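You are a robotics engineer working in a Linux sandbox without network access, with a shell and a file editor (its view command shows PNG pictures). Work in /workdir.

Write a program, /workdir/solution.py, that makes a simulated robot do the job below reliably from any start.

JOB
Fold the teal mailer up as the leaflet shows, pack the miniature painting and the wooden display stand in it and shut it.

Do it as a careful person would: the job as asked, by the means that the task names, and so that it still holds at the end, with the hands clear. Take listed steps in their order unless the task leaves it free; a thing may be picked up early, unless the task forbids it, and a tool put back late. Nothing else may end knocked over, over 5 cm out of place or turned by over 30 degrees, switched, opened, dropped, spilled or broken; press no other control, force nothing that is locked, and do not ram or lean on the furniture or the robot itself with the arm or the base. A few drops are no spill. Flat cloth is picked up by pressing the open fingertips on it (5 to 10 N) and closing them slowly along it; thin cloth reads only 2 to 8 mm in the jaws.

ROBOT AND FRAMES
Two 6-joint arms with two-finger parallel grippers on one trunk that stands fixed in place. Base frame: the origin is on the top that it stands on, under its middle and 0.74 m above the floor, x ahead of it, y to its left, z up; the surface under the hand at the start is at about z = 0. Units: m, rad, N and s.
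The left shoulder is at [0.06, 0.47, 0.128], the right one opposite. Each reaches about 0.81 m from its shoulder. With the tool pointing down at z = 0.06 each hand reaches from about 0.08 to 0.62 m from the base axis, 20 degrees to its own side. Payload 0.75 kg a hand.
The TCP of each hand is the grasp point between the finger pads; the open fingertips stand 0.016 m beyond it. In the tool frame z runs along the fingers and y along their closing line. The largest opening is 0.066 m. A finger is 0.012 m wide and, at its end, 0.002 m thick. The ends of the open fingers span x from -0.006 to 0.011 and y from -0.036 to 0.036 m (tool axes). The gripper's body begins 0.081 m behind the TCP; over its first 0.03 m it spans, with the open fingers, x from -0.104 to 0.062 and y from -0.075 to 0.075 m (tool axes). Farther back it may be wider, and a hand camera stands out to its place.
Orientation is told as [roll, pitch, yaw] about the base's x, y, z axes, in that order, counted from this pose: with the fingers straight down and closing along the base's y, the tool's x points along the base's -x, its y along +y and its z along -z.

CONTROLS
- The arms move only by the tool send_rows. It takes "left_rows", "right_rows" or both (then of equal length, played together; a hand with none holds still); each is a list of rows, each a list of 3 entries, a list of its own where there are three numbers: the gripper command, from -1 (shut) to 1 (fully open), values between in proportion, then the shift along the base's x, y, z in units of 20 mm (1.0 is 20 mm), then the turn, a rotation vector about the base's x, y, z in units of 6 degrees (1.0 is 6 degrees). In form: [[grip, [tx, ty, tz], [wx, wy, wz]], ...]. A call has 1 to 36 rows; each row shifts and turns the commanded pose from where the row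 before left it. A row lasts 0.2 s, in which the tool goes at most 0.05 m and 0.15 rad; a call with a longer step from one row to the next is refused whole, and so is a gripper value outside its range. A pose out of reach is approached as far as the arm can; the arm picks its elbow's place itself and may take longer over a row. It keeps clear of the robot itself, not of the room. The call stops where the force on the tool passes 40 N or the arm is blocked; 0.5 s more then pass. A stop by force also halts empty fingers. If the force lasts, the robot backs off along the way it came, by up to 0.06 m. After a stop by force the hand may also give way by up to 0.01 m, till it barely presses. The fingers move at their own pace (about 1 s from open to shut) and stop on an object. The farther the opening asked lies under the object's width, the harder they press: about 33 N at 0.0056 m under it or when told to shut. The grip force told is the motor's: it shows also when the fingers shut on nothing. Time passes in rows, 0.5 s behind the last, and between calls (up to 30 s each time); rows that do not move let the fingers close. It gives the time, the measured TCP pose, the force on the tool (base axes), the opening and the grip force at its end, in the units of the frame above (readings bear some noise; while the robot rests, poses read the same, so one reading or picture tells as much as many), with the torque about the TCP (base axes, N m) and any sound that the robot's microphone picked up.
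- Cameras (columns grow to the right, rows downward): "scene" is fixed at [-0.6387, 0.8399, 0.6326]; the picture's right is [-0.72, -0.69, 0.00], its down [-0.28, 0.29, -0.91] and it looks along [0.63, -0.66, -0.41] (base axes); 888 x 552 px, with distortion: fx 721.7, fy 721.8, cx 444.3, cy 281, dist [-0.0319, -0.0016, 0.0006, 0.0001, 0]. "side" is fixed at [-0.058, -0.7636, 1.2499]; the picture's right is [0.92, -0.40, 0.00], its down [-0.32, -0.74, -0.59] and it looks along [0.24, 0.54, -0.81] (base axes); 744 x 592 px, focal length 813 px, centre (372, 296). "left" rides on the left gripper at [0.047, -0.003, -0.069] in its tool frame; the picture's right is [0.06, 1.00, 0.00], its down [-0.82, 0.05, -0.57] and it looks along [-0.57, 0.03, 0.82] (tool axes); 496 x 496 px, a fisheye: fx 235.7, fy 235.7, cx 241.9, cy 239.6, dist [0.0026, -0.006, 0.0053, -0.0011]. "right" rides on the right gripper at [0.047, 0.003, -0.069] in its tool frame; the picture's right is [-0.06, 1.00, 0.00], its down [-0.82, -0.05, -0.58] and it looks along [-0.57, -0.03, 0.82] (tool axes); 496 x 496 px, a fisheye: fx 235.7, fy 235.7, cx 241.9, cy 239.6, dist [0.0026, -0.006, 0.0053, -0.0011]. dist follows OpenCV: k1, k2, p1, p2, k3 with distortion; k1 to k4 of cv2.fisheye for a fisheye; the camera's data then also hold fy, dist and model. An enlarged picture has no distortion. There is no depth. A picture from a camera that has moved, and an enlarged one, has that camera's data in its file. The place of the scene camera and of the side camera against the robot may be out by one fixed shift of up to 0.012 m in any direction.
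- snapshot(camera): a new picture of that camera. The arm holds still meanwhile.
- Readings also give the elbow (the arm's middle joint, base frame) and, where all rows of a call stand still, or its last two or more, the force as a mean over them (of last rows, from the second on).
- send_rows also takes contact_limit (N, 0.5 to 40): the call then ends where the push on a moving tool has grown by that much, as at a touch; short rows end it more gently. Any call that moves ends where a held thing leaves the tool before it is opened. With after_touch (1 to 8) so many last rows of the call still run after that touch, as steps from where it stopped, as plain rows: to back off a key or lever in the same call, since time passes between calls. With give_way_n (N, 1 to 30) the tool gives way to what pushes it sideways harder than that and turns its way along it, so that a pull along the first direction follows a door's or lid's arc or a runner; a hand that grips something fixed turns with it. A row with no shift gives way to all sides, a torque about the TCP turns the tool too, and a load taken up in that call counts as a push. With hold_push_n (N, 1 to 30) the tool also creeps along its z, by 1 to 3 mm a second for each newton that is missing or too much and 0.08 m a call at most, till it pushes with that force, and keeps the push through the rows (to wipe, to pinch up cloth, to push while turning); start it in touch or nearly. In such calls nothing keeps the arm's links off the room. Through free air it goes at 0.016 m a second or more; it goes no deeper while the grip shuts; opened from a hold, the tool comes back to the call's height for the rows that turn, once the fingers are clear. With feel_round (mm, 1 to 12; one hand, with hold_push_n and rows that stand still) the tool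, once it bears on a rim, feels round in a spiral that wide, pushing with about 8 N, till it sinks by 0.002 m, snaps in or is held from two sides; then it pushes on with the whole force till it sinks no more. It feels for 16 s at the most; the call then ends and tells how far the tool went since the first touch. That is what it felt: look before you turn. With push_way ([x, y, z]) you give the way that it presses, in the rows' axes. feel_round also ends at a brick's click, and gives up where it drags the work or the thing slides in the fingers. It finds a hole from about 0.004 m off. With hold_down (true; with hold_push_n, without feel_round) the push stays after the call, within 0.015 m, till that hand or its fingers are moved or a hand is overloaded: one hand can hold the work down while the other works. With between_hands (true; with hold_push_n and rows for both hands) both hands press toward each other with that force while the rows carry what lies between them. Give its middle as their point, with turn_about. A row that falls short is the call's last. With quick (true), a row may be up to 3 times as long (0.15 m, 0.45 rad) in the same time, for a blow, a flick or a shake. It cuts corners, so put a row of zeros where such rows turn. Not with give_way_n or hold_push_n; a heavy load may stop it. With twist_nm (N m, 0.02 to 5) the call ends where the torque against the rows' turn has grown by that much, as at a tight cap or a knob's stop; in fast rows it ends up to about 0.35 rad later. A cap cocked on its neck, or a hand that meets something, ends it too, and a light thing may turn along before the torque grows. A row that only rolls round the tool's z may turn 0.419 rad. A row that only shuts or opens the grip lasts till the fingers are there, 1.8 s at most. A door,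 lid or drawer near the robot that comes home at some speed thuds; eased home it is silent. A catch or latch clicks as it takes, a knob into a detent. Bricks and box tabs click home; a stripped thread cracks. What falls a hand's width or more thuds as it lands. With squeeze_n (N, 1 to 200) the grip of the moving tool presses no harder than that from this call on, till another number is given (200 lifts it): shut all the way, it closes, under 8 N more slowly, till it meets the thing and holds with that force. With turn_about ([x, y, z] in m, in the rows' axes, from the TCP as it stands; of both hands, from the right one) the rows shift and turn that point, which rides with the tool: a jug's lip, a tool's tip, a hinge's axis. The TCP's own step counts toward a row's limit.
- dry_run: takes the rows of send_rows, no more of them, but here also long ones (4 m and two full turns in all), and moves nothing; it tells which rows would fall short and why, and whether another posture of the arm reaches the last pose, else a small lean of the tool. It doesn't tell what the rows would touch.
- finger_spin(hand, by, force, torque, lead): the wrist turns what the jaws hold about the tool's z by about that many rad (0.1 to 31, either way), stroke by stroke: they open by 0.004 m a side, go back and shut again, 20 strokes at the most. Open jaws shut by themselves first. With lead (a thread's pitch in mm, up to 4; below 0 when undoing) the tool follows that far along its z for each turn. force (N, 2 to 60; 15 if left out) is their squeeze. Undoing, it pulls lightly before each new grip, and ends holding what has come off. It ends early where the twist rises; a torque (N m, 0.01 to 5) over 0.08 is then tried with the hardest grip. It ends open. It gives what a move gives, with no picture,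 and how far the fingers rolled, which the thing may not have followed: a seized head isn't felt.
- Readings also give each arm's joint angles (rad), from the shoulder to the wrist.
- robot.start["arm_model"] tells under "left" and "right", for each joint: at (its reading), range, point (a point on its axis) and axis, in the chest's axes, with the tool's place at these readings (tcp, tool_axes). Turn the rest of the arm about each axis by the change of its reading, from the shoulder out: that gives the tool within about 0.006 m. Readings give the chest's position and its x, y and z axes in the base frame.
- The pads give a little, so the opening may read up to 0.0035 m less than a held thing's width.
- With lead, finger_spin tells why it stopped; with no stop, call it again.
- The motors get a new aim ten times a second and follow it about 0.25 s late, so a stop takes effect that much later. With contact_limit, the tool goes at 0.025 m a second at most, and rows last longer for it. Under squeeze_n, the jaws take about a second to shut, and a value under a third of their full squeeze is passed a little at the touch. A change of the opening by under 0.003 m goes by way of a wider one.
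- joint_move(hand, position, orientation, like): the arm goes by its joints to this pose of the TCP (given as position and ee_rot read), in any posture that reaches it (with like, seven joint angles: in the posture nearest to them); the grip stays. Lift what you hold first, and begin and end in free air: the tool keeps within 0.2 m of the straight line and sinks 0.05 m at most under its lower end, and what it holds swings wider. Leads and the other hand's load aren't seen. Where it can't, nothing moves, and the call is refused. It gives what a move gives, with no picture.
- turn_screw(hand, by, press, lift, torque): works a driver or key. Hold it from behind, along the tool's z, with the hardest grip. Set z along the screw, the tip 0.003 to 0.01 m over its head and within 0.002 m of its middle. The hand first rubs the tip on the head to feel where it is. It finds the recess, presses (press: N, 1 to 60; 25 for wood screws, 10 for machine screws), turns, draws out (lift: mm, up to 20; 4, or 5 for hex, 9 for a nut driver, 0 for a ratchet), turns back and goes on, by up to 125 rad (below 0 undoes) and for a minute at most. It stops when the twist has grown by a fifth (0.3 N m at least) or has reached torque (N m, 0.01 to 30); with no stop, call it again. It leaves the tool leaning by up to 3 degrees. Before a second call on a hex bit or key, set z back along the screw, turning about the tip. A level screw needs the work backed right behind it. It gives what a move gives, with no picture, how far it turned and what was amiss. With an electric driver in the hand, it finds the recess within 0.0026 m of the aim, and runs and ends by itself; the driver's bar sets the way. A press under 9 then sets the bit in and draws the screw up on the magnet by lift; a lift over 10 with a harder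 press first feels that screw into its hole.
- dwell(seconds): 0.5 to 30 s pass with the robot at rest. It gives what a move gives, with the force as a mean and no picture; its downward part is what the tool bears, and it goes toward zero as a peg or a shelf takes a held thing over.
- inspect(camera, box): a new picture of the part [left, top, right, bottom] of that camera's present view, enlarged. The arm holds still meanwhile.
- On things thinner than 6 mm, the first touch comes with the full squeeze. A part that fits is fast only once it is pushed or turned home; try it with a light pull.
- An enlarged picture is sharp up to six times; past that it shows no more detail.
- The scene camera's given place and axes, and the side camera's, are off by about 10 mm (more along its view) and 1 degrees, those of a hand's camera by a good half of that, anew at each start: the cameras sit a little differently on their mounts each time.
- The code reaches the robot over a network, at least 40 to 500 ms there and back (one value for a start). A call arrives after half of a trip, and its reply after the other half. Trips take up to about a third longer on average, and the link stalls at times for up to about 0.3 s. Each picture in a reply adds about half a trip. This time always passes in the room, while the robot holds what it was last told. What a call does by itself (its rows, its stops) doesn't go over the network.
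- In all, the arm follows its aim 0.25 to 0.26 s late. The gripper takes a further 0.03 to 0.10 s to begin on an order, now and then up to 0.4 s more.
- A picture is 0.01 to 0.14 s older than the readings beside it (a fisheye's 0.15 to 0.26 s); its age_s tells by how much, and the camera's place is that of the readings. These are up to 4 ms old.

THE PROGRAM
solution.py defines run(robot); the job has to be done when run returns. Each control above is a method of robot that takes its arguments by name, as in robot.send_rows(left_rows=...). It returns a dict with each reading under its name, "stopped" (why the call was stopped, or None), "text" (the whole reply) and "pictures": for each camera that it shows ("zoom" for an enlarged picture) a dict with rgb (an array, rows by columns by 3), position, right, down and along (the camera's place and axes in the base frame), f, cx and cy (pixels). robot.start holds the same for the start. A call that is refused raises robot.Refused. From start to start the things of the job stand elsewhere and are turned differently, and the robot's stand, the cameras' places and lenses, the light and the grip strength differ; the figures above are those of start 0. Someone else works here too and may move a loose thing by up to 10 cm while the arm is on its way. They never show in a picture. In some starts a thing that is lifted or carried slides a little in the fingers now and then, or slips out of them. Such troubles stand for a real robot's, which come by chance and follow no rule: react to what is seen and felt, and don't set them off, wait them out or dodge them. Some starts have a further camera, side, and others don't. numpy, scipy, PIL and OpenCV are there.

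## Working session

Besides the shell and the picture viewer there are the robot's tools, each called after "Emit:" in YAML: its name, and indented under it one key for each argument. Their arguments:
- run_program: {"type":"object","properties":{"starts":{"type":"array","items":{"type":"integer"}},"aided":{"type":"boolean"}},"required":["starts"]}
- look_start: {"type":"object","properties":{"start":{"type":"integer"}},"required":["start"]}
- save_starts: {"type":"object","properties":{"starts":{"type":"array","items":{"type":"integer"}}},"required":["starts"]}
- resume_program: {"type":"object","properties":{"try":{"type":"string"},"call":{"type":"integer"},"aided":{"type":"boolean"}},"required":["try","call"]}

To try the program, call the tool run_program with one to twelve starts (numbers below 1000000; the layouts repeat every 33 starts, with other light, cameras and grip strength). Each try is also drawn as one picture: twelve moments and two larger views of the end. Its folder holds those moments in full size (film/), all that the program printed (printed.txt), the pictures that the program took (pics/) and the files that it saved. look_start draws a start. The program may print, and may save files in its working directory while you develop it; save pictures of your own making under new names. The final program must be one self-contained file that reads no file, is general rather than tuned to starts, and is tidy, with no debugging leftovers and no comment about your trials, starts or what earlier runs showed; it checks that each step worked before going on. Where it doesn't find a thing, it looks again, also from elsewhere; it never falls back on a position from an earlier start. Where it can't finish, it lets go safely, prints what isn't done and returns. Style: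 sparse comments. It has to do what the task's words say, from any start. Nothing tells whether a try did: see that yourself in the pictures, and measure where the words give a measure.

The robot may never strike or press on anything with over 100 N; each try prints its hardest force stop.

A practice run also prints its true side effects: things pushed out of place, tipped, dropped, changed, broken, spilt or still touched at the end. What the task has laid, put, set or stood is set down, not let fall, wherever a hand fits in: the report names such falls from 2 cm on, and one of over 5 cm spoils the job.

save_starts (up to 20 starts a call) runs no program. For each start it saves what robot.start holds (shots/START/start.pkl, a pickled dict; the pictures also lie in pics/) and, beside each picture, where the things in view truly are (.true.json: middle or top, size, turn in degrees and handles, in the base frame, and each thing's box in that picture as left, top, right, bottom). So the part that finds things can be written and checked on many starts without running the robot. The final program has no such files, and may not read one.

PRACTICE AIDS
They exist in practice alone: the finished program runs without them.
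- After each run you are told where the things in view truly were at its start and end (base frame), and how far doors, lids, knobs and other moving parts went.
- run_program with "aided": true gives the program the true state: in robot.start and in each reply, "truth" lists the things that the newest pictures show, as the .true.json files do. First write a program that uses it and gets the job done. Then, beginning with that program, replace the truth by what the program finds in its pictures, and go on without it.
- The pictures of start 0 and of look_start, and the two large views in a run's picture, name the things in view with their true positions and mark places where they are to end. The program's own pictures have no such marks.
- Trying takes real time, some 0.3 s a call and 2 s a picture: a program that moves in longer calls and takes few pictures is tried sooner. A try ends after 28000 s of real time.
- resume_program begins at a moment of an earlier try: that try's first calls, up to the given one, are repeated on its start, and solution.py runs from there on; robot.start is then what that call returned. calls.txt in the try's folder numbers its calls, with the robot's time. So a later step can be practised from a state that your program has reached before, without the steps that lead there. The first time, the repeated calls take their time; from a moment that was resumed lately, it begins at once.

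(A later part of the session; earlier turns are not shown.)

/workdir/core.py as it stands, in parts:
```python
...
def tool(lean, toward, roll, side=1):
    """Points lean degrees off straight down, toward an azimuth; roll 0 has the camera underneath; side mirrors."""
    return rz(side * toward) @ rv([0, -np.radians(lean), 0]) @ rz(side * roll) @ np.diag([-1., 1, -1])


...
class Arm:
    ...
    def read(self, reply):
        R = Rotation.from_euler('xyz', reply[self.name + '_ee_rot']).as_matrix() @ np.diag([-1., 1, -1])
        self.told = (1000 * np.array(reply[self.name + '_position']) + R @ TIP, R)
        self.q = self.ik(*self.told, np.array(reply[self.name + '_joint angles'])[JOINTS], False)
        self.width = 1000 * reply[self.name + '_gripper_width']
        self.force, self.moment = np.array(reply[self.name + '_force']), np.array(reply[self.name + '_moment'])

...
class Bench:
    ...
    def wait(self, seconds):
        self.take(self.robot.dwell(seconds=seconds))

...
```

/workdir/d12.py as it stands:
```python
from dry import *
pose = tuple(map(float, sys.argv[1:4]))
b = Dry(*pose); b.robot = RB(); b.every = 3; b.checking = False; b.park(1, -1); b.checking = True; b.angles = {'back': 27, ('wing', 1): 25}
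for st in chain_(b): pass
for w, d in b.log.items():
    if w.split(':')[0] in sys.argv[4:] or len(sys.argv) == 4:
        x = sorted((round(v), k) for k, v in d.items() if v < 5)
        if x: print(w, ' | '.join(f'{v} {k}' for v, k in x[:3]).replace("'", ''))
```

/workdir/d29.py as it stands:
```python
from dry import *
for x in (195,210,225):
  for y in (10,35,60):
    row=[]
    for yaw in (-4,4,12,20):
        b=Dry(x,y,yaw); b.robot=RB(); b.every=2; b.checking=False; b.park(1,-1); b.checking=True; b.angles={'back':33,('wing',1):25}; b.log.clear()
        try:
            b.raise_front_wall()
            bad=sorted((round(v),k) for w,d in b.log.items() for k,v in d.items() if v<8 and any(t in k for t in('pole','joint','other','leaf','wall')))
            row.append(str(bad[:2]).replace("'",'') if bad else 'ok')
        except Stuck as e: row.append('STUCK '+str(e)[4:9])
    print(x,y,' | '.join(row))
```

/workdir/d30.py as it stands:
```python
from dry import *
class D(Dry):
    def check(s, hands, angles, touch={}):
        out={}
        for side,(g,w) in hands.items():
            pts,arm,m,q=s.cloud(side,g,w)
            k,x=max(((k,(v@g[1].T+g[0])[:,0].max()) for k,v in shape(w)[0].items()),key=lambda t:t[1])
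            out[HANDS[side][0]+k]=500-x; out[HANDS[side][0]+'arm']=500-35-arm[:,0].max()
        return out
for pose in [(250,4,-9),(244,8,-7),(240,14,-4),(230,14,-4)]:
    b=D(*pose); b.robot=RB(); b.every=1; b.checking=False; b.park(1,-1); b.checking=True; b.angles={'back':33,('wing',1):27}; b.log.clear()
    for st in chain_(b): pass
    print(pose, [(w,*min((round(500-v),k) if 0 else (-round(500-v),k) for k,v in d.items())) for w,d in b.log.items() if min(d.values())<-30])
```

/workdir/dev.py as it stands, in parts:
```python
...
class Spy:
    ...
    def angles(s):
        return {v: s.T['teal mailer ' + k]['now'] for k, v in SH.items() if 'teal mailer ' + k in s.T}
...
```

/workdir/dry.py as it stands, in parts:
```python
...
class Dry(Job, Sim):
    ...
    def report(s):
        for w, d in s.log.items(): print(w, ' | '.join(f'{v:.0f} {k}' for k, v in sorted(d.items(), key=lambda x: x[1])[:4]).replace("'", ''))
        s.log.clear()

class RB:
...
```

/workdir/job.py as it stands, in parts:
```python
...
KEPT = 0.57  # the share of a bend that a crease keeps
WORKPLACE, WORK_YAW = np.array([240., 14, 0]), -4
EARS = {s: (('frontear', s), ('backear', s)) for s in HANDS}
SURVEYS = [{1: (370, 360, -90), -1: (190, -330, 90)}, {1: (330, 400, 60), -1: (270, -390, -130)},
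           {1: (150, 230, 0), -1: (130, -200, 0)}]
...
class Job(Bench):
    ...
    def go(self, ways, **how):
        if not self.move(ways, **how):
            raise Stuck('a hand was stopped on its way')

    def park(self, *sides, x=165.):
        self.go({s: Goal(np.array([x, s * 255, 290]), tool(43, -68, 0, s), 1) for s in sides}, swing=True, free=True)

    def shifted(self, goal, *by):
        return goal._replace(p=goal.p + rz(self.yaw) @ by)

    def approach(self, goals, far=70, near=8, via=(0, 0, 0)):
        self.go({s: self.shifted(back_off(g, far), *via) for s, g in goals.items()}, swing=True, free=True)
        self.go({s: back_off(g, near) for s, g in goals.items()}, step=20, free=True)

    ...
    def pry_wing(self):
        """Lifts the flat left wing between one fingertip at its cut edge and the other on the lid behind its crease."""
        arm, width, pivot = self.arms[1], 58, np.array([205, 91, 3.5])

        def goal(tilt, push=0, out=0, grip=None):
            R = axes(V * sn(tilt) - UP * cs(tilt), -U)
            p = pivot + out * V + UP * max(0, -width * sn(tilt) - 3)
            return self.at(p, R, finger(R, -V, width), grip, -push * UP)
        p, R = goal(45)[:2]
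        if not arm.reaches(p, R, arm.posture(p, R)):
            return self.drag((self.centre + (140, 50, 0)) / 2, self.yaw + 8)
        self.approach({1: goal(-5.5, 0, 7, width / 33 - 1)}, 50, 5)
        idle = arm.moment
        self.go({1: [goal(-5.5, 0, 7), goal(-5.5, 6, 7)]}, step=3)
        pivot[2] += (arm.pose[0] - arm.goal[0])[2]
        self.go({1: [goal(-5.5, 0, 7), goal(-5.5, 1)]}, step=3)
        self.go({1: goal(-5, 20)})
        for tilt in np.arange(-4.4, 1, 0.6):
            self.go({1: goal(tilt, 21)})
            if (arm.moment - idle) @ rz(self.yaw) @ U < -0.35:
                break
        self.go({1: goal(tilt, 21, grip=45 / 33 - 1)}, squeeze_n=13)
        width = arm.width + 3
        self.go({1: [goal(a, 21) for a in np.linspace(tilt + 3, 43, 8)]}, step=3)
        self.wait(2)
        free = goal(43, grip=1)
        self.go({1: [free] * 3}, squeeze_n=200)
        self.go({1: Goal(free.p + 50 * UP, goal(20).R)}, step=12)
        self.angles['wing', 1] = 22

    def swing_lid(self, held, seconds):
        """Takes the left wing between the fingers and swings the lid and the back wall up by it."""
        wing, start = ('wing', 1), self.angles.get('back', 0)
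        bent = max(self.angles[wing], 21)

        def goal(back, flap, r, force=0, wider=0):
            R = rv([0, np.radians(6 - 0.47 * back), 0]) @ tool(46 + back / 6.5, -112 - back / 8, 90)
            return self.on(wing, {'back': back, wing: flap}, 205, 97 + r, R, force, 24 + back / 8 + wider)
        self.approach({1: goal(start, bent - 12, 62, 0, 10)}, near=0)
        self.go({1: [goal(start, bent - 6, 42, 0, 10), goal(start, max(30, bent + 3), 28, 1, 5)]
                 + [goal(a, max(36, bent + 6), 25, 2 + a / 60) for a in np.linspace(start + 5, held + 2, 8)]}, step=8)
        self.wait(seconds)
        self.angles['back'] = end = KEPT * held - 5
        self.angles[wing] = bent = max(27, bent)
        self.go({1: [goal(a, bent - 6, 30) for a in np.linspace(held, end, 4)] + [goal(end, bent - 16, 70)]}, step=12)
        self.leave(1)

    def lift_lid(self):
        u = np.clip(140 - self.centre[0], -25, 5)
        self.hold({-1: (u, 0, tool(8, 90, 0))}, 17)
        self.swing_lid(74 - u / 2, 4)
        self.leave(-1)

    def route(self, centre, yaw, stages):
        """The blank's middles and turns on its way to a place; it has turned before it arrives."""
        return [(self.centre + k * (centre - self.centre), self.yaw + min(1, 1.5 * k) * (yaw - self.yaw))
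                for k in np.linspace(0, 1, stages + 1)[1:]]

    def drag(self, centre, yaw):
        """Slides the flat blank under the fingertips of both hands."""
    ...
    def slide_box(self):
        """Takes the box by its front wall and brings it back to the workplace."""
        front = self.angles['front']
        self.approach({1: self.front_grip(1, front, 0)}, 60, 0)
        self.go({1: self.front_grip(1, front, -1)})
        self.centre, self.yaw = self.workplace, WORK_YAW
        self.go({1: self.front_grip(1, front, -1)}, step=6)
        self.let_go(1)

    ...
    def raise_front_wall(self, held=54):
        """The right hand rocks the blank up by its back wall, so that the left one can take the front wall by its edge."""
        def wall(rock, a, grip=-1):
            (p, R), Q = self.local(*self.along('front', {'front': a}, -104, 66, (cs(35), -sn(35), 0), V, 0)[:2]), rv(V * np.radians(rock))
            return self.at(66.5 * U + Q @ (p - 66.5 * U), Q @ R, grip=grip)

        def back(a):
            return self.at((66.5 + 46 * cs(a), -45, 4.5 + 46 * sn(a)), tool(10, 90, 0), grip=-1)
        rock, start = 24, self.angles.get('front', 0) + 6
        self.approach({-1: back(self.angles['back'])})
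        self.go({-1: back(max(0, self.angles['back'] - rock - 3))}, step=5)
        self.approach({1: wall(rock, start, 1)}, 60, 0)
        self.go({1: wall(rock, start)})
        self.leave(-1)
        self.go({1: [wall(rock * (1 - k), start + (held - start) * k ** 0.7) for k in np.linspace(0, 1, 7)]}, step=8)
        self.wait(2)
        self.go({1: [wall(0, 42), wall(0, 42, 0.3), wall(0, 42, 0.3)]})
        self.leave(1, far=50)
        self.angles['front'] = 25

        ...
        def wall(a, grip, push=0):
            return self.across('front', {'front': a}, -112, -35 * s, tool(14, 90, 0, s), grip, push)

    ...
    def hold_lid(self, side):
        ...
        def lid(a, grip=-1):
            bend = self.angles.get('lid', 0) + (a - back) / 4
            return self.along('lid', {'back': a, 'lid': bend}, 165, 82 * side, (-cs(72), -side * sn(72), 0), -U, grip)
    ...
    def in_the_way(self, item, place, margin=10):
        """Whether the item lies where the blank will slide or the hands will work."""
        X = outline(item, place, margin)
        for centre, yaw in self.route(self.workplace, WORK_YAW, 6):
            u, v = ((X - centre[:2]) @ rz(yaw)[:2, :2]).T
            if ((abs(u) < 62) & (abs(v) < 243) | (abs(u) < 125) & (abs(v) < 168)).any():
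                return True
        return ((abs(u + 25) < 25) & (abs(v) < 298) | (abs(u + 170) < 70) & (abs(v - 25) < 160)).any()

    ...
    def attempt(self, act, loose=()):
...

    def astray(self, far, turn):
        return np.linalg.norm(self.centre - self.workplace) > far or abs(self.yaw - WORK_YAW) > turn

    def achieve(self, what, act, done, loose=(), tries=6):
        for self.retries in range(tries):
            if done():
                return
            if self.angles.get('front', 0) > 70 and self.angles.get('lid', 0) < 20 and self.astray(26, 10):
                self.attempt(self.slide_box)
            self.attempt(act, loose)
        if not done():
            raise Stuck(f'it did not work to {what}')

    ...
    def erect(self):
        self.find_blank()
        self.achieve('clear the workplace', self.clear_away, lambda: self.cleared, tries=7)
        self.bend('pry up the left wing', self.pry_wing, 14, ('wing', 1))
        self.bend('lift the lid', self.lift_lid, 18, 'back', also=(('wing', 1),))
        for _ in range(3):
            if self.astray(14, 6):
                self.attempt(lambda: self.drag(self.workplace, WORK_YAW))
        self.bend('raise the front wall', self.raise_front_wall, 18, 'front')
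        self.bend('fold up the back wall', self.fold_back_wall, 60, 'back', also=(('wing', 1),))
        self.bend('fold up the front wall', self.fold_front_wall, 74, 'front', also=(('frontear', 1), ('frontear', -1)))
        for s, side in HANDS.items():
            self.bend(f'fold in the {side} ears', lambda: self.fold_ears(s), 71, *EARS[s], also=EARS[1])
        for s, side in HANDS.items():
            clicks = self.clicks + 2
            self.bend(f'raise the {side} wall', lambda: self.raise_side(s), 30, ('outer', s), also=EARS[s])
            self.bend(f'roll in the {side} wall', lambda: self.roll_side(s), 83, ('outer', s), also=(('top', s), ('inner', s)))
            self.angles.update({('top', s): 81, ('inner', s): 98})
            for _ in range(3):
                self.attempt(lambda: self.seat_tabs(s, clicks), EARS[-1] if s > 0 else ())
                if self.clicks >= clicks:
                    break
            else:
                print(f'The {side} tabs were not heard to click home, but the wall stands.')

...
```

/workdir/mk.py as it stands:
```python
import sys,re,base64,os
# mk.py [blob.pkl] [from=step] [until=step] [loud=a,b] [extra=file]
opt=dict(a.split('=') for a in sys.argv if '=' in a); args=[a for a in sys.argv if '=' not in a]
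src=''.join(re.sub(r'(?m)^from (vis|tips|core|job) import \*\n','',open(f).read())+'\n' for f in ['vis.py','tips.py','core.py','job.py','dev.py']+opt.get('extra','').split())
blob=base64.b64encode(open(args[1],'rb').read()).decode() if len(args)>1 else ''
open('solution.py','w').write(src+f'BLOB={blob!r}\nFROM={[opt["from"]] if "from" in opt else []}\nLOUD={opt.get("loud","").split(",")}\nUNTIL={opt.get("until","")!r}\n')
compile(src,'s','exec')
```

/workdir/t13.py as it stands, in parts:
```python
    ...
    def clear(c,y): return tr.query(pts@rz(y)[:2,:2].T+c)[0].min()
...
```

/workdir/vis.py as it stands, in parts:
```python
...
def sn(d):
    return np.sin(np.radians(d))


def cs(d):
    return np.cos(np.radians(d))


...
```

```bash
cd /workdir && python3 - <<'E'
s=open('job.py').read()
def rep(a,b):
    global s
    assert s.count(a)==1,a
    s=s.replace(a,b)
rep("""WORKPLACE, WORK_YAW = np.array([240., 14, 0]), -4
""","""WORKPLACE, WORK_YAW = np.array([240., 14, 0]), -4
ROCK_SHIFT, ROCK_YAW = np.array([-27., 8, 0]), 4  # the blank is rocked where its lid cannot come down on the leaflet
""")
rep("""(cs(35), -sn(35), 0), V, 0)""","""(cs(slant), -sn(slant), 0), V, 0)""")
rep("""        rock, start = 24, self.angles.get('front', 0) + 6
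""","""        rock, start, slant = 24, self.angles.get('front', 0) + 6, 35 + max(0, self.yaw - WORK_YAW)
""")
rep("""        self.wait(2)
        self.go({1: [wall(0, 42),""","""        self.centre, self.yaw = self.workplace, WORK_YAW
        self.go({1: self.shifted(wall(0, held), 0, 0, 0)}, step=5)
        self.go({1: [wall(0, 42),""")
s=s.replace("self.shifted(wall(0, held), 0, 0, 0)","wall(0, held)")
rep('''so that the left one can take the front wall by its edge."""''','''so that the left one can take the front wall by its edge.
        The left one bends it up and brings the blank to the workplace by it."""''')
rep("""        for centre, yaw in self.route(self.workplace, WORK_YAW, 6):""","""        for centre, yaw in self.route(self.workplace + ROCK_SHIFT, ROCK_YAW, 6) + [(self.workplace, WORK_YAW)]:""")
rep("""    def astray(self, far, turn):
        return np.linalg.norm(self.centre - self.workplace) > far or abs(self.yaw - WORK_YAW) > turn
""","""    def astray(self, centre, yaw, far, turn):
        return np.linalg.norm(self.centre - centre) > far or abs(self.yaw - yaw) > turn
""")
rep("self.astray(26, 10)","self.astray(self.workplace, WORK_YAW, 26, 10)")
rep("""            if self.astray(14, 6):
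                self.attempt(lambda: self.drag(self.workplace, WORK_YAW))""","""            if self.astray(self.workplace + ROCK_SHIFT, ROCK_YAW, 14, 7):
                self.attempt(lambda: self.drag(self.workplace + ROCK_SHIFT, ROCK_YAW))""")
rep("bend = self.angles.get('lid', 0) + (a - back) / 4","bend = max(self.angles.get('lid', 0), (a - back) / 4)")
rep("tool(46 + back / 6.5, -112 - back / 8, 90)","tool(46 + back / 6.5, -112 - back / 8 - min(0, self.yaw - WORK_YAW), 90)")
rep("self.approach({1: goal(start, bent - 12, 62, 0, 10)}, near=0)","self.approach({1: goal(start, bent - 12, 62, 0, 10)}, 50, 0)")
open('job.py','w').write(s)
E
sed -i 's/for x in (195,210,225)/for x in (198,213,228)/; s/(-4,4,12,20)/(-4,4,11,16)/' d29.py; python3 d29.py; sed -i 's/(244,8,-7),(240,14,-4),(230,14,-4)/(244,8,-7),(240,14,-4)/; s/for st in chain_(b): pass/b.fold_back_wall()/' d30.py; python3 d30.py; python3 d12.py 240 14 -4 swing_lid
```

```text
198 10 ok | ok | [(3, L dummy pole), (6, L dummy pole)] | [(2, L dummy pole), (2, L dummy pole)]
198 35 ok | ok | ok | [(5, L joint)]
198 60 ok | ok | ok | [(5, L joint)]
213 10 ok | [(8, L dummy pole)] | [(2, L dummy pole), (3, L dummy pole)] | [(0, L dummy pole), (0, L dummy pole)]
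213 35 ok | ok | ok | [(5, L joint)]
213 60 ok | ok | ok | [(5, L joint)]
228 10 ok | [(7, L dummy pole), (7, L dummy pole)] | [(1, L dummy pole), (1, L dummy pole)] | [(-2, L dummy pole), (-2, L dummy pole)]
228 35 ok | ok | ok | [(5, L joint)]
228 60 ok | ok | ok | [(5, L joint)]
(250, 4, -9) [('swing_lid:115', -613, 'ldummy'), ('swing_lid:116', -598, 'ldummy')]
(244, 8, -7) [('swing_lid:115', -602, 'ldummy'), ('swing_lid:116', -588, 'ldummy')]
(240, 14, -4) [('swing_lid:115', -591, 'ldummy'), ('swing_lid:116', -576, 'ldummy')]
swing_lid:115 -2 R fin-1 front | 0 R fin-1 (frontear, -1)
```

```bash
cd /workdir && sed -i 's/35 + max(0, self.yaw - WORK_YAW)/36 + 1.2 * max(0, self.yaw - WORK_YAW)/; s/np.array(\[-27., 8, 0\])/np.array([-27., 11, 0])/' job.py && python3 d29.py && python3 - <<'E'
from dry import *
for pose in [(158,-2,-5),(140,33,7),(205,-46,29),(182,95,27),(217,20,17)]:
    b=Dry(*pose); b.robot=RB(); b.every=1; b.checking=False; b.park(1,-1); b.checking=True; b.angles={('wing',1):22}; b.log.clear()
    b.lift_lid(); print(pose); b.report()
E
python3 mk.py loud=again,raise_the_front,roll_in_the_left
```

```text
198 10 ok | ok | [(8, L joint)] | [(1, L joint), (8, L joint)]
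198 35 ok | ok | [(8, L joint)] | [(1, L joint), (8, L joint)]
198 60 ok | ok | [(8, L joint)] | [(1, L joint), (8, L joint)]
213 10 ok | ok | [(8, L joint)] | [(1, L joint), (8, L joint)]
213 35 ok | ok | [(8, L joint)] | [(1, L joint), (8, L joint)]
213 60 ok | ok | [(8, L joint)] | [(1, L joint), (8, L joint)]
228 10 ok | ok | [(8, L joint)] | [(1, L joint), (7, L dummy pole)]
228 35 ok | ok | [(8, L joint)] | [(1, L joint), (8, L joint)]
228 60 ok | ok | [(8, L joint)] | [(1, L joint), (8, L joint)]
(158, -2, -5)
lift_lid:126 10 R rail pole
swing_lid:115 10 R rail pole
swing_lid:116 10 R rail pole
swing_lid:121 10 R rail pole
swing_lid:122 10 R rail pole
lift_lid:128 10 R rail pole
(140, 33, 7)
(205, -46, 29)
(182, 95, 27)
(217, 20, 17)
```

Emit:
run_program:
  starts: [241,109,196,235,247,250]
  aided: true

```text
start 241: the program ran to its end; ended at 1150 s after 516 calls; force stops 1, the hardest at 43 N; side effects: none; picture: runs/091_start241/film.png
truly, at the start (base frame, m): teal mailer middle [0.158, 0.003, 0.002], turned -93.0 degrees; miniature painting middle [0.434, 0.265, 0.008], turned -21.0 degrees; teal mailer inside top [0.162, 0.002, 0.003], turned -93.0 degrees; wooden display stand middle [0.146, -0.337, 0.008], turned -123.0 degrees; teal mailer left lid wing middle [0.361, 0.112, 0.002], turned to 0.0 degrees (shut 90.0, open 0.0); teal mailer left back ear middle [0.263, 0.132, 0.002], turned to 0.0 degrees (shut 90.0, open 0.0); teal mailer lid middle [0.352, -0.008, 0.002], turned to -0.0 degrees (shut 90.0, open 0.0); leaflet middle [0.485, -0.361, 0.133], turned -93.0 degrees; blue colour block middle [0.488, 0.17, 0.008], turned -177.0 degrees; orange colour block middle [0.288, -0.29, 0.008], turned -7.0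 degrees; teal mailer back wall middle [0.256, -0.003, 0.002], turned to -0.0 degrees (shut 90.0, open 0.0); teal mailer right lid wing middle [0.347, -0.129, 0.002], turned to 0.0 degrees (shut 90.0, open 0.0); teal mailer tuck flap middle [0.445, -0.014, 0.002], turned to -0.0 degrees (shut 90.0, open 0.0); teal mailer left outer wall middle [0.166, 0.142, 0.002], turned to 0.0 degrees (shut 90.0, open 0.0); teal mailer right back ear middle [0.247, -0.137, 0.002], turned to 0.0 degrees (shut 90.0, open 0.0); teal mailer left wall top middle [0.168, 0.177, 0.002], turned to 0.0 degrees (shut 90.0, open 0.0)
truly, at the end (base frame, m): teal mailer middle [0.25, 0.004, 0.002], turned -88.0 degrees; miniature painting middle [0.249, 0.038, 0.011], turned 2.0 degrees; teal mailer inside top [0.254, 0.004, 0.003], turned -88.0 degrees; wooden display stand middle [0.252, -0.03, 0.011], turned 1.0 degrees; teal mailer left wall top middle [0.247, 0.109, 0.064], turned to 94.2 degrees (shut 90.0, open 0.0); teal mailer right wall top middle [0.253, -0.101, 0.064], turned to 93.1 degrees (shut 90.0, open 0.0); teal mailer left front ear middle [0.209, 0.108, 0.033], turned to 89.6 degrees (shut 90.0, open 0.0); teal mailer left outer wall middle [0.247, 0.112, 0.033], turned to 89.6 degrees (shut 90.0, open 0.0); teal mailer left lid wing middle [0.247, 0.101, 0.039], turned to 89.0 degrees (shut 90.0, open 0.0); teal mailer right front ear middle [0.215, -0.102, 0.033], turned to 89.6 degrees (shut 90.0, open 0.0); orange colour block middle [0.288, -0.29, 0.008], turned -7.0 degrees; teal mailer left inner wall middle [0.247, 0.105, 0.033], turned to 85.1 degrees (shut 90.0, open 0.0); teal mailer right outer wall middle [0.253, -0.105, 0.033], turned to 89.6 degrees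 (shut 90.0, open 0.0); teal mailer right lid wing middle [0.252, -0.094, 0.039], turned to 89.0 degrees (shut 90.0, open 0.0); teal mailer right inner wall middle [0.253, -0.098, 0.033], turned to 86.2 degrees (shut 90.0, open 0.0); teal mailer left back ear middle [0.283, 0.11, 0.031], turned to 89.6 degrees (shut 90.0, open 0.0)
truly, parts that move: teal mailer left lid wing turns from 90 (shut) to 0 (open) degrees: 0 at the start, 0 to 159.2 on the way, 89 at the end; teal mailer left back ear turns from 90 (shut) to 0 (open) degrees: 0 at the start, 0 to 137.1 on the way, 89.6 at the end; teal mailer lid turns from 90 (shut) to 0 (open) degrees: -0 at the start, -1.3 to 90.8 on the way, 90.8 at the end; teal mailer back wall turns from 90 (shut) to 0 (open) degrees: -0 at the start, -0.1 to 132.3 on the way, 91.2 at the end; teal mailer right lid wing turns from 90 (shut) to 0 (open) degrees: 0 at the start, -1.2 to 154.1 on the way, 89 at the end; teal mailer tuck flap turns from 90 (shut) to 0 (open) degrees: -0 at the start, -0 to 127.1 on the way, 88.8 at the end; teal mailer left outer wall turns from 90 (shut) to 0 (open) degrees: 0 at the start, 0 to 90.4 on the way, 89.6 at the end; teal mailer right back ear turns from 90 (shut) to 0 (open) degrees: 0 at the start, 0 to 142.5 on the way, 89.6 at the end

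start 109: the program ran to its end; ended at 1157 s after 554 calls; force stops 2, the hardest at 40 N; side effects: none; picture: runs/091_start109/film.png
truly, at the start (base frame, m): teal mailer middle [0.158, 0.003, 0.002], turned -93.0 degrees; miniature painting middle [0.434, 0.264, 0.008], turned -21.0 degrees; teal mailer inside top [0.162, 0.002, 0.003], turned -93.0 degrees; wooden display stand middle [0.146, -0.337, 0.008], turned -123.0 degrees; teal mailer right lid wing middle [0.347, -0.129, 0.002], turned to 0.0 degrees (shut 90.0, open 0.0); orange colour block middle [0.288, -0.29, 0.008], turned -7.0 degrees; leaflet middle [0.485, -0.361, 0.133], turned -93.0 degrees; teal mailer left lid wing middle [0.361, 0.112, 0.002], turned to 0.0 degrees (shut 90.0, open 0.0); teal mailer right back ear middle [0.247, -0.138, 0.002], turned to 0.0 degrees (shut 90.0, open 0.0); teal mailer left back ear middle [0.263, 0.132, 0.002], turned to 0.0 degrees (shut 90.0, open 0.0); teal mailer lid middle [0.352, -0.009, 0.002], turned to -0.0 degrees (shut 90.0, open 0.0); blue colour block middle [0.488, 0.17, 0.008], turned -177.0 degrees; teal mailer back wall middle [0.256, -0.003, 0.002], turned to -0.0 degrees (shut 90.0, open 0.0); teal mailer tuck flap middle [0.445, -0.014, 0.002], turned to -0.0 degrees (shut 90.0, open 0.0); teal mailer left outer wall middle [0.166, 0.142, 0.002], turned to 0.0 degrees (shut 90.0, open 0.0); teal mailer left wall top middle [0.168, 0.177, 0.002], turned to 0.0 degrees (shut 90.0, open 0.0)
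truly, at the end (base frame, m): teal mailer middle [0.262, 0.022, 0.002], turned -91.0 degrees; miniature painting middle [0.259, 0.053, 0.011], turned 180.0 degrees; teal mailer inside top [0.266, 0.022, 0.003], turned -91.0 degrees; wooden display stand middle [0.264, -0.014, 0.011], turned 179.0 degrees; teal mailer left wall top middle [0.264, 0.127, 0.064], turned to 94.9 degrees (shut 90.0, open 0.0); teal mailer left front ear middle [0.226, 0.127, 0.033], turned to 89.6 degrees (shut 90.0, open 0.0); teal mailer left outer wall middle [0.264, 0.13, 0.033], turned to 89.6 degrees (shut 90.0, open 0.0); teal mailer left lid wing middle [0.266, 0.119, 0.039], turned to 89.3 degrees (shut 90.0, open 0.0); teal mailer left inner wall middle [0.264, 0.123, 0.033], turned to 84.8 degrees (shut 90.0, open 0.0); teal mailer right wall top middle [0.26, -0.084, 0.064], turned to 94.3 degrees (shut 90.0, open 0.0); orange colour block middle [0.288, -0.29, 0.008], turned -7.0 degrees; teal mailer left back ear middle [0.301, 0.126, 0.032], turned to 89.6 degrees (shut 90.0, open 0.0); teal mailer right outer wall middle [0.26, -0.087, 0.033], turned to 89.6 degrees (shut 90.0, open 0.0); teal mailer right lid wing middle [0.262, -0.076, 0.039], turned to 89.0 degrees (shut 90.0, open 0.0); teal mailer right inner wall middle [0.261, -0.08, 0.033], turned to 85.0 degrees (shut 90.0, open 0.0); teal mailer lid middle [0.265, 0.022, 0.062], turned to 92.9 degrees (shut 90.0, open 0.0)
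truly, parts that move: teal mailer right lid wing turns from 90 (shut) to 0 (open) degrees: 0 at the start, -1.4 to 155.7 on the way, 89 at the end; teal mailer left lid wing turns from 90 (shut) to 0 (open) degrees: 0 at the start, 0 to 158.2 on the way, 89.3 at the end; teal mailer right back ear turns from 90 (shut) to 0 (open) degrees: 0 at the start, 0 to 144.3 on the way, 89.6 at the end; teal mailer left back ear turns from 90 (shut) to 0 (open) degrees: 0 at the start, 0 to 140 on the way, 89.6 at the end; teal mailer lid turns from 90 (shut) to 0 (open) degrees: -0 at the start, -1.1 to 93 on the way, 92.9 at the end; teal mailer back wall turns from 90 (shut) to 0 (open) degrees: -0 at the start, -0.1 to 131.6 on the way, 89.1 at the end; teal mailer tuck flap turns from 90 (shut) to 0 (open) degrees: -0 at the start, -0 to 116 on the way, 86.4 at the end; teal mailer left outer wall turns from 90 (shut) to 0 (open) degrees: 0 at the start, 0 to 90.4 on the way, 89.6 at the end

start 196: the program ran to its end; ended at 1042 s after 470 calls; force stops 0; side effects: none; picture: runs/091_start196/film.png
truly, at the start (base frame, m): teal mailer middle [0.217, 0.02, 0.002], turned -73.0 degrees; miniature painting middle [0.307, 0.279, 0.008], turned 56.0 degrees; teal mailer inside top [0.221, 0.021, 0.003], turned -73.0 degrees; wooden display stand middle [0.085, -0.268, 0.008], turned 16.0 degrees; teal mailer left lid wing middle [0.37, 0.192, 0.002], turned to 0.0 degrees (shut 90.0, open 0.0); teal mailer left back ear middle [0.271, 0.177, 0.002], turned to 0.0 degrees (shut 90.0, open 0.0); teal mailer lid middle [0.403, 0.076, 0.002], turned to -0.0 degrees (shut 90.0, open 0.0); teal mailer tuck flap middle [0.492, 0.102, 0.002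], turned to -0.0 degrees (shut 90.0, open 0.0); teal mailer back wall middle [0.311, 0.048, 0.002], turned to -0.0 degrees (shut 90.0, open 0.0); teal mailer right outer wall middle [0.257, -0.114, 0.002], turned to 0.0 degrees (shut 90.0, open 0.0); blue colour block middle [0.538, 0.22, 0.008], turned -177.0 degrees; teal mailer right wall top middle [0.267, -0.147, 0.002], turned to 0.0 degrees (shut 90.0, open 0.0); teal mailer right back ear middle [0.348, -0.082, 0.002], turned to 0.0 degrees (shut 90.0, open 0.0); teal mailer right inner wall middle [0.276, -0.18, 0.002], turned to 0.0 degrees (shut 90.0, open 0.0); teal mailer left outer wall middle [0.177, 0.154, 0.002], turned to 0.0 degrees (shut 90.0, open 0.0); teal mailer right front ear middle [0.162, -0.137, 0.002], turned to -0.0 degrees (shut 90.0, open 0.0)
truly, at the end (base frame, m): teal mailer middle [0.253, 0.042, 0.002], turned -92.0 degrees; miniature painting middle [0.256, 0.077, 0.011], turned 179.0 degrees; teal mailer inside top [0.257, 0.042, 0.003], turned -92.0 degrees; wooden display stand middle [0.253, 0.004, 0.011], turned -2.0 degrees; teal mailer left wall top middle [0.256, 0.148, 0.064], turned to 95.0 degrees (shut 90.0, open 0.0); teal mailer left front ear middle [0.217, 0.148, 0.033], turned to 89.6 degrees (shut 90.0, open 0.0); teal mailer left outer wall middle [0.256, 0.151, 0.033], turned to 89.6 degrees (shut 90.0, open 0.0); teal mailer left lid wing middle [0.259, 0.14, 0.039], turned to 88.8 degrees (shut 90.0, open 0.0); teal mailer left inner wall middle [0.255, 0.144, 0.033], turned to 85.0 degrees (shut 90.0, open 0.0); teal mailer right wall top middle [0.25, -0.063, 0.064], turned to 94.3 degrees (shut 90.0, open 0.0); teal mailer left back ear middle [0.293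, 0.146, 0.033], turned to 89.6 degrees (shut 90.0, open 0.0); teal mailer right front ear middle [0.212, -0.062, 0.033], turned to 89.6 degrees (shut 90.0, open 0.0); teal mailer lid middle [0.257, 0.042, 0.062], turned to 94.4 degrees (shut 90.0, open 0.0); teal mailer right outer wall middle [0.25, -0.066, 0.033], turned to 89.6 degrees (shut 90.0, open 0.0); teal mailer right lid wing middle [0.254, -0.055, 0.039], turned to 89.0 degrees (shut 90.0, open 0.0); orange colour block middle [0.338, -0.241, 0.008], turned -4.0 degrees
truly, parts that move: teal mailer left lid wing turns from 90 (shut) to 0 (open) degrees: 0 at the start, 0 to 154.6 on the way, 88.8 at the end; teal mailer left back ear turns from 90 (shut) to 0 (open) degrees: 0 at the start, 0 to 134.6 on the way, 89.6 at the end; teal mailer lid turns from 90 (shut) to 0 (open) degrees: -0 at the start, -2.6 to 94.4 on the way, 94.4 at the end; teal mailer tuck flap turns from 90 (shut) to 0 (open) degrees: -0 at the start, -0 to 109.9 on the way, 84.8 at the end; teal mailer back wall turns from 90 (shut) to 0 (open) degrees: -0 at the start, -0.1 to 90.1 on the way, 87.6 at the end; teal mailer right outer wall turns from 90 (shut) to 0 (open) degrees: 0 at the start, 0 to 90.4 on the way, 89.6 at the end; teal mailer right wall top turns from 90 (shut) to 0 (open) degrees: 0 at the start, 0 to 98.8 on the way, 94.3 at the end; teal mailer right back ear turns from 90 (shut) to 0 (open) degrees: 0 at the start, 0 to 138.8 on the way, 89.6 at the end

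start 235: the program ran to its end; ended at 1085 s after 469 calls; force stops 0; side effects: none; picture: runs/091_start235/film.png
truly, at the start (base frame, m): teal mailer middle [0.15, -0.006, 0.002], turned -76.0 degrees; miniature painting middle [0.349, 0.304, 0.008], turned -65.0 degrees; teal mailer inside top [0.154, -0.005, 0.003], turned -76.0 degrees; wooden display stand middle [0.212, -0.468, 0.008], turned -96.0 degrees; teal mailer lid middle [0.339, 0.041, 0.002], turned to -0.0 degrees (shut 90.0, open 0.0); teal mailer tuck flap middle [0.429, 0.064, 0.002], turned to -0.0 degrees (shut 90.0, open 0.0); teal mailer left lid wing middle [0.311, 0.159, 0.002], turned to 0.0 degrees (shut 90.0, open 0.0); teal mailer back wall middle [0.245, 0.018, 0.002], turned to -0.0 degrees (shut 90.0, open 0.0); orange colour block middle [0.288, -0.34, 0.008], turned -7.0 degrees; teal mailer right back ear middle [0.277, -0.113, 0.002], turned to 0.0 degrees (shut 90.0, open 0.0); teal mailer right lid wing middle [0.37, -0.075, 0.002], turned to 0.0 degrees (shut 90.0, open 0.0); blue colour block middle [0.488, 0.12, 0.008], turned -177.0 degrees; leaflet middle [0.478, -0.409, 0.133], turned -94.0 degrees; teal mailer right inner wall middle [0.201, -0.209, 0.002], turned to 0.0 degrees (shut 90.0, open 0.0); teal mailer left back ear middle [0.211, 0.148, 0.002], turned to 0.0 degrees (shut 90.0, open 0.0); teal mailer right wall top middle [0.193, -0.176, 0.002], turned to 0.0 degrees (shut 90.0, open 0.0)
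truly, at the end (base frame, m): teal mailer middle [0.245, 0.011, 0.002], turned -94.0 degrees; miniature painting middle [0.25, 0.044, 0.011], turned -4.0 degrees; teal mailer inside top [0.249, 0.01, 0.003], turned -94.0 degrees; wooden display stand middle [0.241, -0.024, 0.011], turned 175.0 degrees; teal mailer left wall top middle [0.253, 0.116, 0.064], turned to 94.9 degrees (shut 90.0, open 0.0); teal mailer right wall top middle [0.237, -0.094, 0.064], turned to 91.8 degrees (shut 90.0, open 0.0); teal mailer left front ear middle [0.215, 0.118, 0.033], turned to 89.6 degrees (shut 90.0, open 0.0); teal mailer right front ear middle [0.2, -0.091, 0.033], turned to 89.6 degrees (shut 90.0, open 0.0); teal mailer left outer wall middle [0.253, 0.119, 0.033], turned to 89.6 degrees (shut 90.0, open 0.0); teal mailer left lid wing middle [0.253, 0.108, 0.039], turned to 88.3 degrees (shut 90.0, open 0.0); teal mailer left inner wall middle [0.253, 0.112, 0.033], turned to 85.3 degrees (shut 90.0, open 0.0); teal mailer right outer wall middle [0.237, -0.097, 0.033], turned to 89.6 degrees (shut 90.0, open 0.0); teal mailer right lid wing middle [0.238, -0.086, 0.039], turned to 89.0 degrees (shut 90.0, open 0.0); teal mailer right inner wall middle [0.238, -0.09, 0.033], turned to 87.6 degrees (shut 90.0, open 0.0); orange colour block middle [0.288, -0.34, 0.008], turned -7.0 degrees; teal mailer right back ear middle [0.274, -0.097, 0.032], turned to 89.6 degrees (shut 90.0, open 0.0)
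truly, parts that move: teal mailer lid turns from 90 (shut) to 0 (open) degrees: -0 at the start, -2.8 to 91.8 on the way, 91.8 at the end; teal mailer tuck flap turns from 90 (shut) to 0 (open) degrees: -0 at the start, -0 to 118.9 on the way, 87.7 at the end; teal mailer left lid wing turns from 90 (shut) to 0 (open) degrees: 0 at the start, 0 to 158.9 on the way, 88.3 at the end; teal mailer back wall turns from 90 (shut) to 0 (open) degrees: -0 at the start, -0.1 to 132 on the way, 89.6 at the end; teal mailer right back ear turns from 90 (shut) to 0 (open) degrees: 0 at the start, 0 to 142.7 on the way, 89.6 at the end; teal mailer right lid wing turns from 90 (shut) to 0 (open) degrees: 0 at the start, 0 to 157.2 on the way, 89 at the end; teal mailer right inner wall turns from 90 (shut) to 0 (open) degrees: 0 at the start, 0 to 109.1 on the way, 87.6 at the end; teal mailer left back ear turns from 90 (shut) to 0 (open) degrees: 0 at the start, 0 to 141.3 on the way, 89.6 at the end

start 247: the program ran to its end; ended at 1283 s after 525 calls; force stops 1, the hardest at 40 N; side effects: none; picture: runs/091_start247/film.png
truly, at the start (base frame, m): teal mailer middle [0.205, -0.046, 0.002], turned -61.0 degrees; miniature painting middle [0.366, 0.301, 0.008], turned -95.0 degrees; teal mailer inside top [0.208, -0.044, 0.003], turned -61.0 degrees; wooden display stand middle [0.193, -0.289, 0.008], turned 165.0 degrees; teal mailer lid middle [0.375, 0.048, 0.002], turned to -0.0 degrees (shut 90.0, open 0.0); teal mailer right outer wall middle [0.273, -0.169, 0.002], turned to 0.0 degrees (shut 90.0, open 0.0); teal mailer left lid wing middle [0.318, 0.154, 0.002], turned to 0.0 degrees (shut 90.0, open 0.0); teal mailer back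 wall middle [0.291, 0.001, 0.002], turned to -0.0 degrees (shut 90.0, open 0.0); teal mailer right wall top middle [0.29, -0.199, 0.002], turned to 0.0 degrees (shut 90.0, open 0.0); teal mailer right back ear middle [0.355, -0.117, 0.002], turned to 0.0 degrees (shut 90.0, open 0.0); teal mailer tuck flap middle [0.456, 0.093, 0.002], turned to -0.0 degrees (shut 90.0, open 0.0); teal mailer left back ear middle [0.224, 0.119, 0.002], turned to 0.0 degrees (shut 90.0, open 0.0); teal mailer right front ear middle [0.186, -0.211, 0.002], turned to -0.0 degrees (shut 90.0, open 0.0); teal mailer right inner wall middle [0.306, -0.229, 0.002], turned to 0.0 degrees (shut 90.0, open 0.0); teal mailer front wall middle [0.119, -0.094, 0.002], turned to 0.0 degrees (shut 90.0, open 0.0); teal mailer right lid wing middle [0.435, -0.057, 0.002], turned to 0.0 degrees (shut 90.0, open 0.0)
truly, at the end (base frame, m): teal mailer middle [0.239, 0.026, 0.002], turned -98.0 degrees; miniature painting middle [0.244, 0.059, 0.011], turned -7.0 degrees; teal mailer inside top [0.243, 0.025, 0.003], turned -98.0 degrees; wooden display stand middle [0.234, -0.011, 0.011], turned -8.0 degrees; teal mailer left wall top middle [0.254, 0.13, 0.064], turned to 94.8 degrees (shut 90.0, open 0.0); teal mailer right wall top middle [0.224, -0.079, 0.065], turned to 89.7 degrees (shut 90.0, open 0.0); teal mailer left front ear middle [0.216, 0.135, 0.033], turned to 89.6 degrees (shut 90.0, open 0.0); teal mailer left lid wing middle [0.253, 0.122, 0.039], turned to 89.0 degrees (shut 90.0, open 0.0); teal mailer left outer wall middle [0.254, 0.133, 0.033], turned to 89.6 degrees (shut 90.0, open 0.0); teal mailer left inner wall middle [0.253, 0.126, 0.033], turned to 84.5 degrees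 (shut 90.0, open 0.0); teal mailer right front ear middle [0.186, -0.073, 0.033], turned to 89.6 degrees (shut 90.0, open 0.0); teal mailer right outer wall middle [0.224, -0.082, 0.033], turned to 89.6 degrees (shut 90.0, open 0.0); teal mailer right lid wing middle [0.225, -0.071, 0.039], turned to 89.1 degrees (shut 90.0, open 0.0); teal mailer right inner wall middle [0.225, -0.075, 0.034], turned to 89.7 degrees (shut 90.0, open 0.0); teal mailer left back ear middle [0.289, 0.125, 0.032], turned to 89.6 degrees (shut 90.0, open 0.0); teal mailer right back ear middle [0.26, -0.084, 0.032], turned to 89.6 degrees (shut 90.0, open 0.0)
truly, parts that move: teal mailer lid turns from 90 (shut) to 0 (open) degrees: -0 at the start, -2.3 to 91.6 on the way, 91.6 at the end; teal mailer right outer wall turns from 90 (shut) to 0 (open) degrees: 0 at the start, 0 to 90.4 on the way, 89.6 at the end; teal mailer left lid wing turns from 90 (shut) to 0 (open) degrees: 0 at the start, 0 to 155.4 on the way, 89 at the end; teal mailer back wall turns from 90 (shut) to 0 (open) degrees: -0 at the start, -0.1 to 131.8 on the way, 90.4 at the end; teal mailer right wall top turns from 90 (shut) to 0 (open) degrees: 0 at the start, 0 to 99 on the way, 89.7 at the end; teal mailer right back ear turns from 90 (shut) to 0 (open) degrees: 0 at the start, 0 to 139.3 on the way, 89.6 at the end; teal mailer tuck flap turns from 90 (shut) to 0 (open) degrees: -0 at the start, -0 to 119.1 on the way, 87.9 at the end; teal mailer left back ear turns from 90 (shut) to 0 (open) degrees: 0 at the start, 0 to 138.7 on the way, 89.6 at the end

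start 250: the program ran to its end; ended at 1031 s after 447 calls; force stops 0; side effects: none; picture: runs/091_start250/film.png
truly, at the start (base frame, m): teal mailer middle [0.14, 0.033, 0.002], turned -83.0 degrees; miniature painting middle [0.317, 0.462, 0.008], turned -65.0 degrees; teal mailer inside top [0.144, 0.034, 0.003], turned -83.0 degrees; wooden display stand middle [0.065, -0.286, 0.008], turned -4.0 degrees; teal mailer back wall middle [0.238, 0.045, 0.002], turned to -0.0 degrees (shut 90.0, open 0.0); teal mailer lid middle [0.333, 0.057, 0.002], turned to -0.0 degrees (shut 90.0, open 0.0); teal mailer right lid wing middle [0.35, -0.062, 0.002], turned to 0.0 degrees (shut 90.0, open 0.0); teal mailer right back ear middle [0.253, -0.089, 0.002], turned to 0.0 degrees (shut 90.0, open 0.0); teal mailer tuck flap middle [0.425, 0.069, 0.002], turned to -0.0 degrees (shut 90.0, open 0.0); teal mailer right outer wall middle [0.158, -0.106, 0.002], turned to 0.0 degrees (shut 90.0, open 0.0); teal mailer right wall top middle [0.162, -0.14, 0.002], turned to 0.0 degrees (shut 90.0, open 0.0); teal mailer left lid wing middle [0.32, 0.177, 0.002], turned to 0.0 degrees (shut 90.0, open 0.0); teal mailer left back ear middle [0.22, 0.179, 0.002], turned to 0.0 degrees (shut 90.0, open 0.0); teal mailer right inner wall middle [0.166, -0.174, 0.002], turned to 0.0 degrees (shut 90.0, open 0.0); orange colour block middle [0.288, -0.24, 0.008], turned -7.0 degrees; teal mailer left outer wall middle [0.123, 0.172, 0.002], turned to 0.0 degrees (shut 90.0, open 0.0)
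truly, at the end (base frame, m): teal mailer middle [0.24, 0.05, 0.002], turned -90.0 degrees; miniature painting middle [0.242, 0.085, 0.011], turned 0.0 degrees; teal mailer inside top [0.244, 0.05, 0.003], turned -90.0 degrees; wooden display stand middle [0.241, 0.016, 0.011], turned 180.0 degrees; teal mailer left wall top middle [0.24, 0.155, 0.064], turned to 94.9 degrees (shut 90.0, open 0.0); teal mailer left front ear middle [0.201, 0.155, 0.033], turned to 89.6 degrees (shut 90.0, open 0.0); teal mailer left lid wing middle [0.239, 0.148, 0.039], turned to 88.3 degrees (shut 90.0, open 0.0); teal mailer left outer wall middle [0.24, 0.159, 0.033], turned to 89.6 degrees (shut 90.0, open 0.0); teal mailer left inner wall middle [0.24, 0.152, 0.033], turned to 85.3 degrees (shut 90.0, open 0.0); teal mailer left back ear middle [0.276, 0.155, 0.031], turned to 89.6 degrees (shut 90.0, open 0.0); orange colour block middle [0.288, -0.24, 0.008], turned -7.0 degrees; teal mailer right wall top middle [0.24, -0.055, 0.064], turned to 94.2 degrees (shut 90.0, open 0.0); teal mailer lid middle [0.24, 0.05, 0.062], turned to 90.8 degrees (shut 90.0, open 0.0); teal mailer right front ear middle [0.201, -0.055, 0.033], turned to 89.6 degrees (shut 90.0, open 0.0); teal mailer front wall middle [0.171, 0.05, 0.033], turned to 86.7 degrees (shut 90.0, open 0.0); teal mailer tuck flap middle [0.176, 0.05, 0.032], turned to 88.7 degrees (shut 90.0, open 0.0)
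truly, parts that move: teal mailer back wall turns from 90 (shut) to 0 (open) degrees: -0 at the start, -0.1 to 91.2 on the way, 91.2 at the end; teal mailer lid turns from 90 (shut) to 0 (open) degrees: -0 at the start, -2 to 90.8 on the way, 90.8 at the end; teal mailer right lid wing turns from 90 (shut) to 0 (open) degrees: 0 at the start, -1.3 to 152.2 on the way, 89 at the end; teal mailer right back ear turns from 90 (shut) to 0 (open) degrees: 0 at the start, 0 to 142.1 on the way, 89.6 at the end; teal mailer tuck flap turns from 90 (shut) to 0 (open) degrees: -0 at the start, -0 to 126.3 on the way, 88.7 at the end; teal mailer right outer wall turns from 90 (shut) to 0 (open) degrees: 0 at the start, -0.4 to 90.4 on the way, 89.6 at the end; teal mailer right wall top turns from 90 (shut) to 0 (open) degrees: 0 at the start, 0 to 99 on the way, 94.2 at the end; teal mailer left lid wing turns from 90 (shut) to 0 (open) degrees: 0 at the start, 0 to 157.8 on the way, 88.3 at the end
```

```bash
cd /workdir; for s in 241 109 196 235 247 250; do echo == $s; grep "> drag\|> raise the front\|> roll in the left" runs/091_start$s/log.txt | cut -c1-110;  grep "stopped\|Backing\|not heard\|DONE" runs/091_start$s/log.txt | grep -v "held thing" | cut -c1-200; grep "^>" runs/091_start$s/log.txt | cut -d@ -f1 | sort | uniq -c | awk '$1>1' | tr '\n' ' '; echo; done
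```

```text
== 241
> drag @86 B=31 M=218,17,2,1,t0   
> raise the front wall @102    
> roll in the left wall @266   {li: 6} 
486 R[3 8 129] e[59 -2 55] F[-2 -2 4] w66.1 B=91 Lid=21 T=116 lt=95 M=247,22,2,2,t0 stopped in row 3 (right hand): the force on the tool passed its limit at 43
Backing off: a hand was stopped on its way.
DONE 1149.6 F=87 B=91 Lid=91 T=89 lfe=90 lbe=90 lo=90 lt=94 li=85 lw=89 rfe=90 rbe=90 ro=90 rt=93 ri=86 rw=89 M=250,4,2,2,t0
      2 > raise the left wall        2 > raise the right wall        2 > seat        2 > tuck the lid in  
== 109
> drag @118 B=30 M=217,18,2,2,t0   
> raise the front wall @134    
> roll in the left wall @271   {lt: -36} 
61 L[205 125 23] e[143 14 -127] F[3 -2 -1] w26.7 lw=26 M=159,-2,2,-5,t0 stopped in row 6 (right hand): the force on the tool passed its limit at 40
Backing off: a hand was stopped on its way.
77 L[205 125 23] e[141 14 -127] F[3 -2 -1] w28.6 lw=25 M=159,-3,2,-6,t0 stopped in row 5 (right hand): the force on the tool passed its limit at 40
Backing off: a hand was stopped on its way.
Backing off: a hand was stopped on its way.
Backing off: a hand was stopped on its way.
Backing off: the fingers missed the display stand.
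DONE 1156.9 F=88 B=89 Lid=93 T=86 lfe=90 lbe=90 lo=90 lt=95 li=85 lw=89 rfe=90 rbe=90 ro=90 rt=94 ri=85 rw=89 M=262,22,2,-1,t0
      3 > lift the lid        2 > pack the display stand        3 > pack the painting        2 > seat  
== 196
> drag @111 B=34 M=217,41,2,9,t0   
> raise the front wall @127    
> roll in the left wall @261    
DONE 1042.0 F=87 B=88 Lid=94 T=85 lfe=90 lbe=90 lo=90 lt=95 li=85 lw=89 rfe=90 rbe=90 ro=90 rt=94 ri=85 rw=89 M=253,42,2,-2,t0
      2 > clear the workplace        2 > seat  
== 235
> drag @107 B=33 M=202,23,2,9,t0   
> raise the front wall @123    
> roll in the left wall @259   {li: 6} 
DONE 1084.8 F=88 B=90 Lid=92 T=88 lfe=90 lbe=90 lo=90 lt=95 li=85 lw=88 rfe=90 rbe=90 ro=90 rt=92 ri=88 rw=89 M=245,11,2,-4,t0
      2 > clear the workplace        2 > seat  
== 247
> drag @115 B=35 lw=25 M=207,4,2,16,t0   
> drag @128 M=210,19,2,11,t0   
> raise the front wall @144    
> roll in the left wall @294    
242 L[-26 219 17] e[-1 6 -2] F[-1 -1 2] w39.8 F=67 M=230,8,16,-7,t12 stopped in row 3 (left hand): the force on the tool passed its limit at 40 
Backing off: a hand was stopped on its way.
DONE 1283.0 F=87 B=90 Lid=92 T=88 lfe=90 lbe=90 lo=90 lt=95 li=84 lw=89 rfe=90 rbe=90 ro=90 rt=90 ri=90 rw=89 M=239,26,2,-8,t0
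      2 > clear the workplace        2 > drag        2 > raise the left wall        2 > seat        2 > tuck the lid in  
== 250
> drag @86 B=30 M=202,55,2,5,t0   
> raise the front wall @102    
> roll in the left wall @238   {lt: -34} 
DONE 1030.9 F=87 B=91 Lid=91 T=89 lfe=90 lbe=90 lo=90 lt=95 li=85 lw=88 rfe=90 rbe=90 ro=90 rt=94 ri=85 rw=89 M=240,50,2,0,t0
      2 > seat  
```

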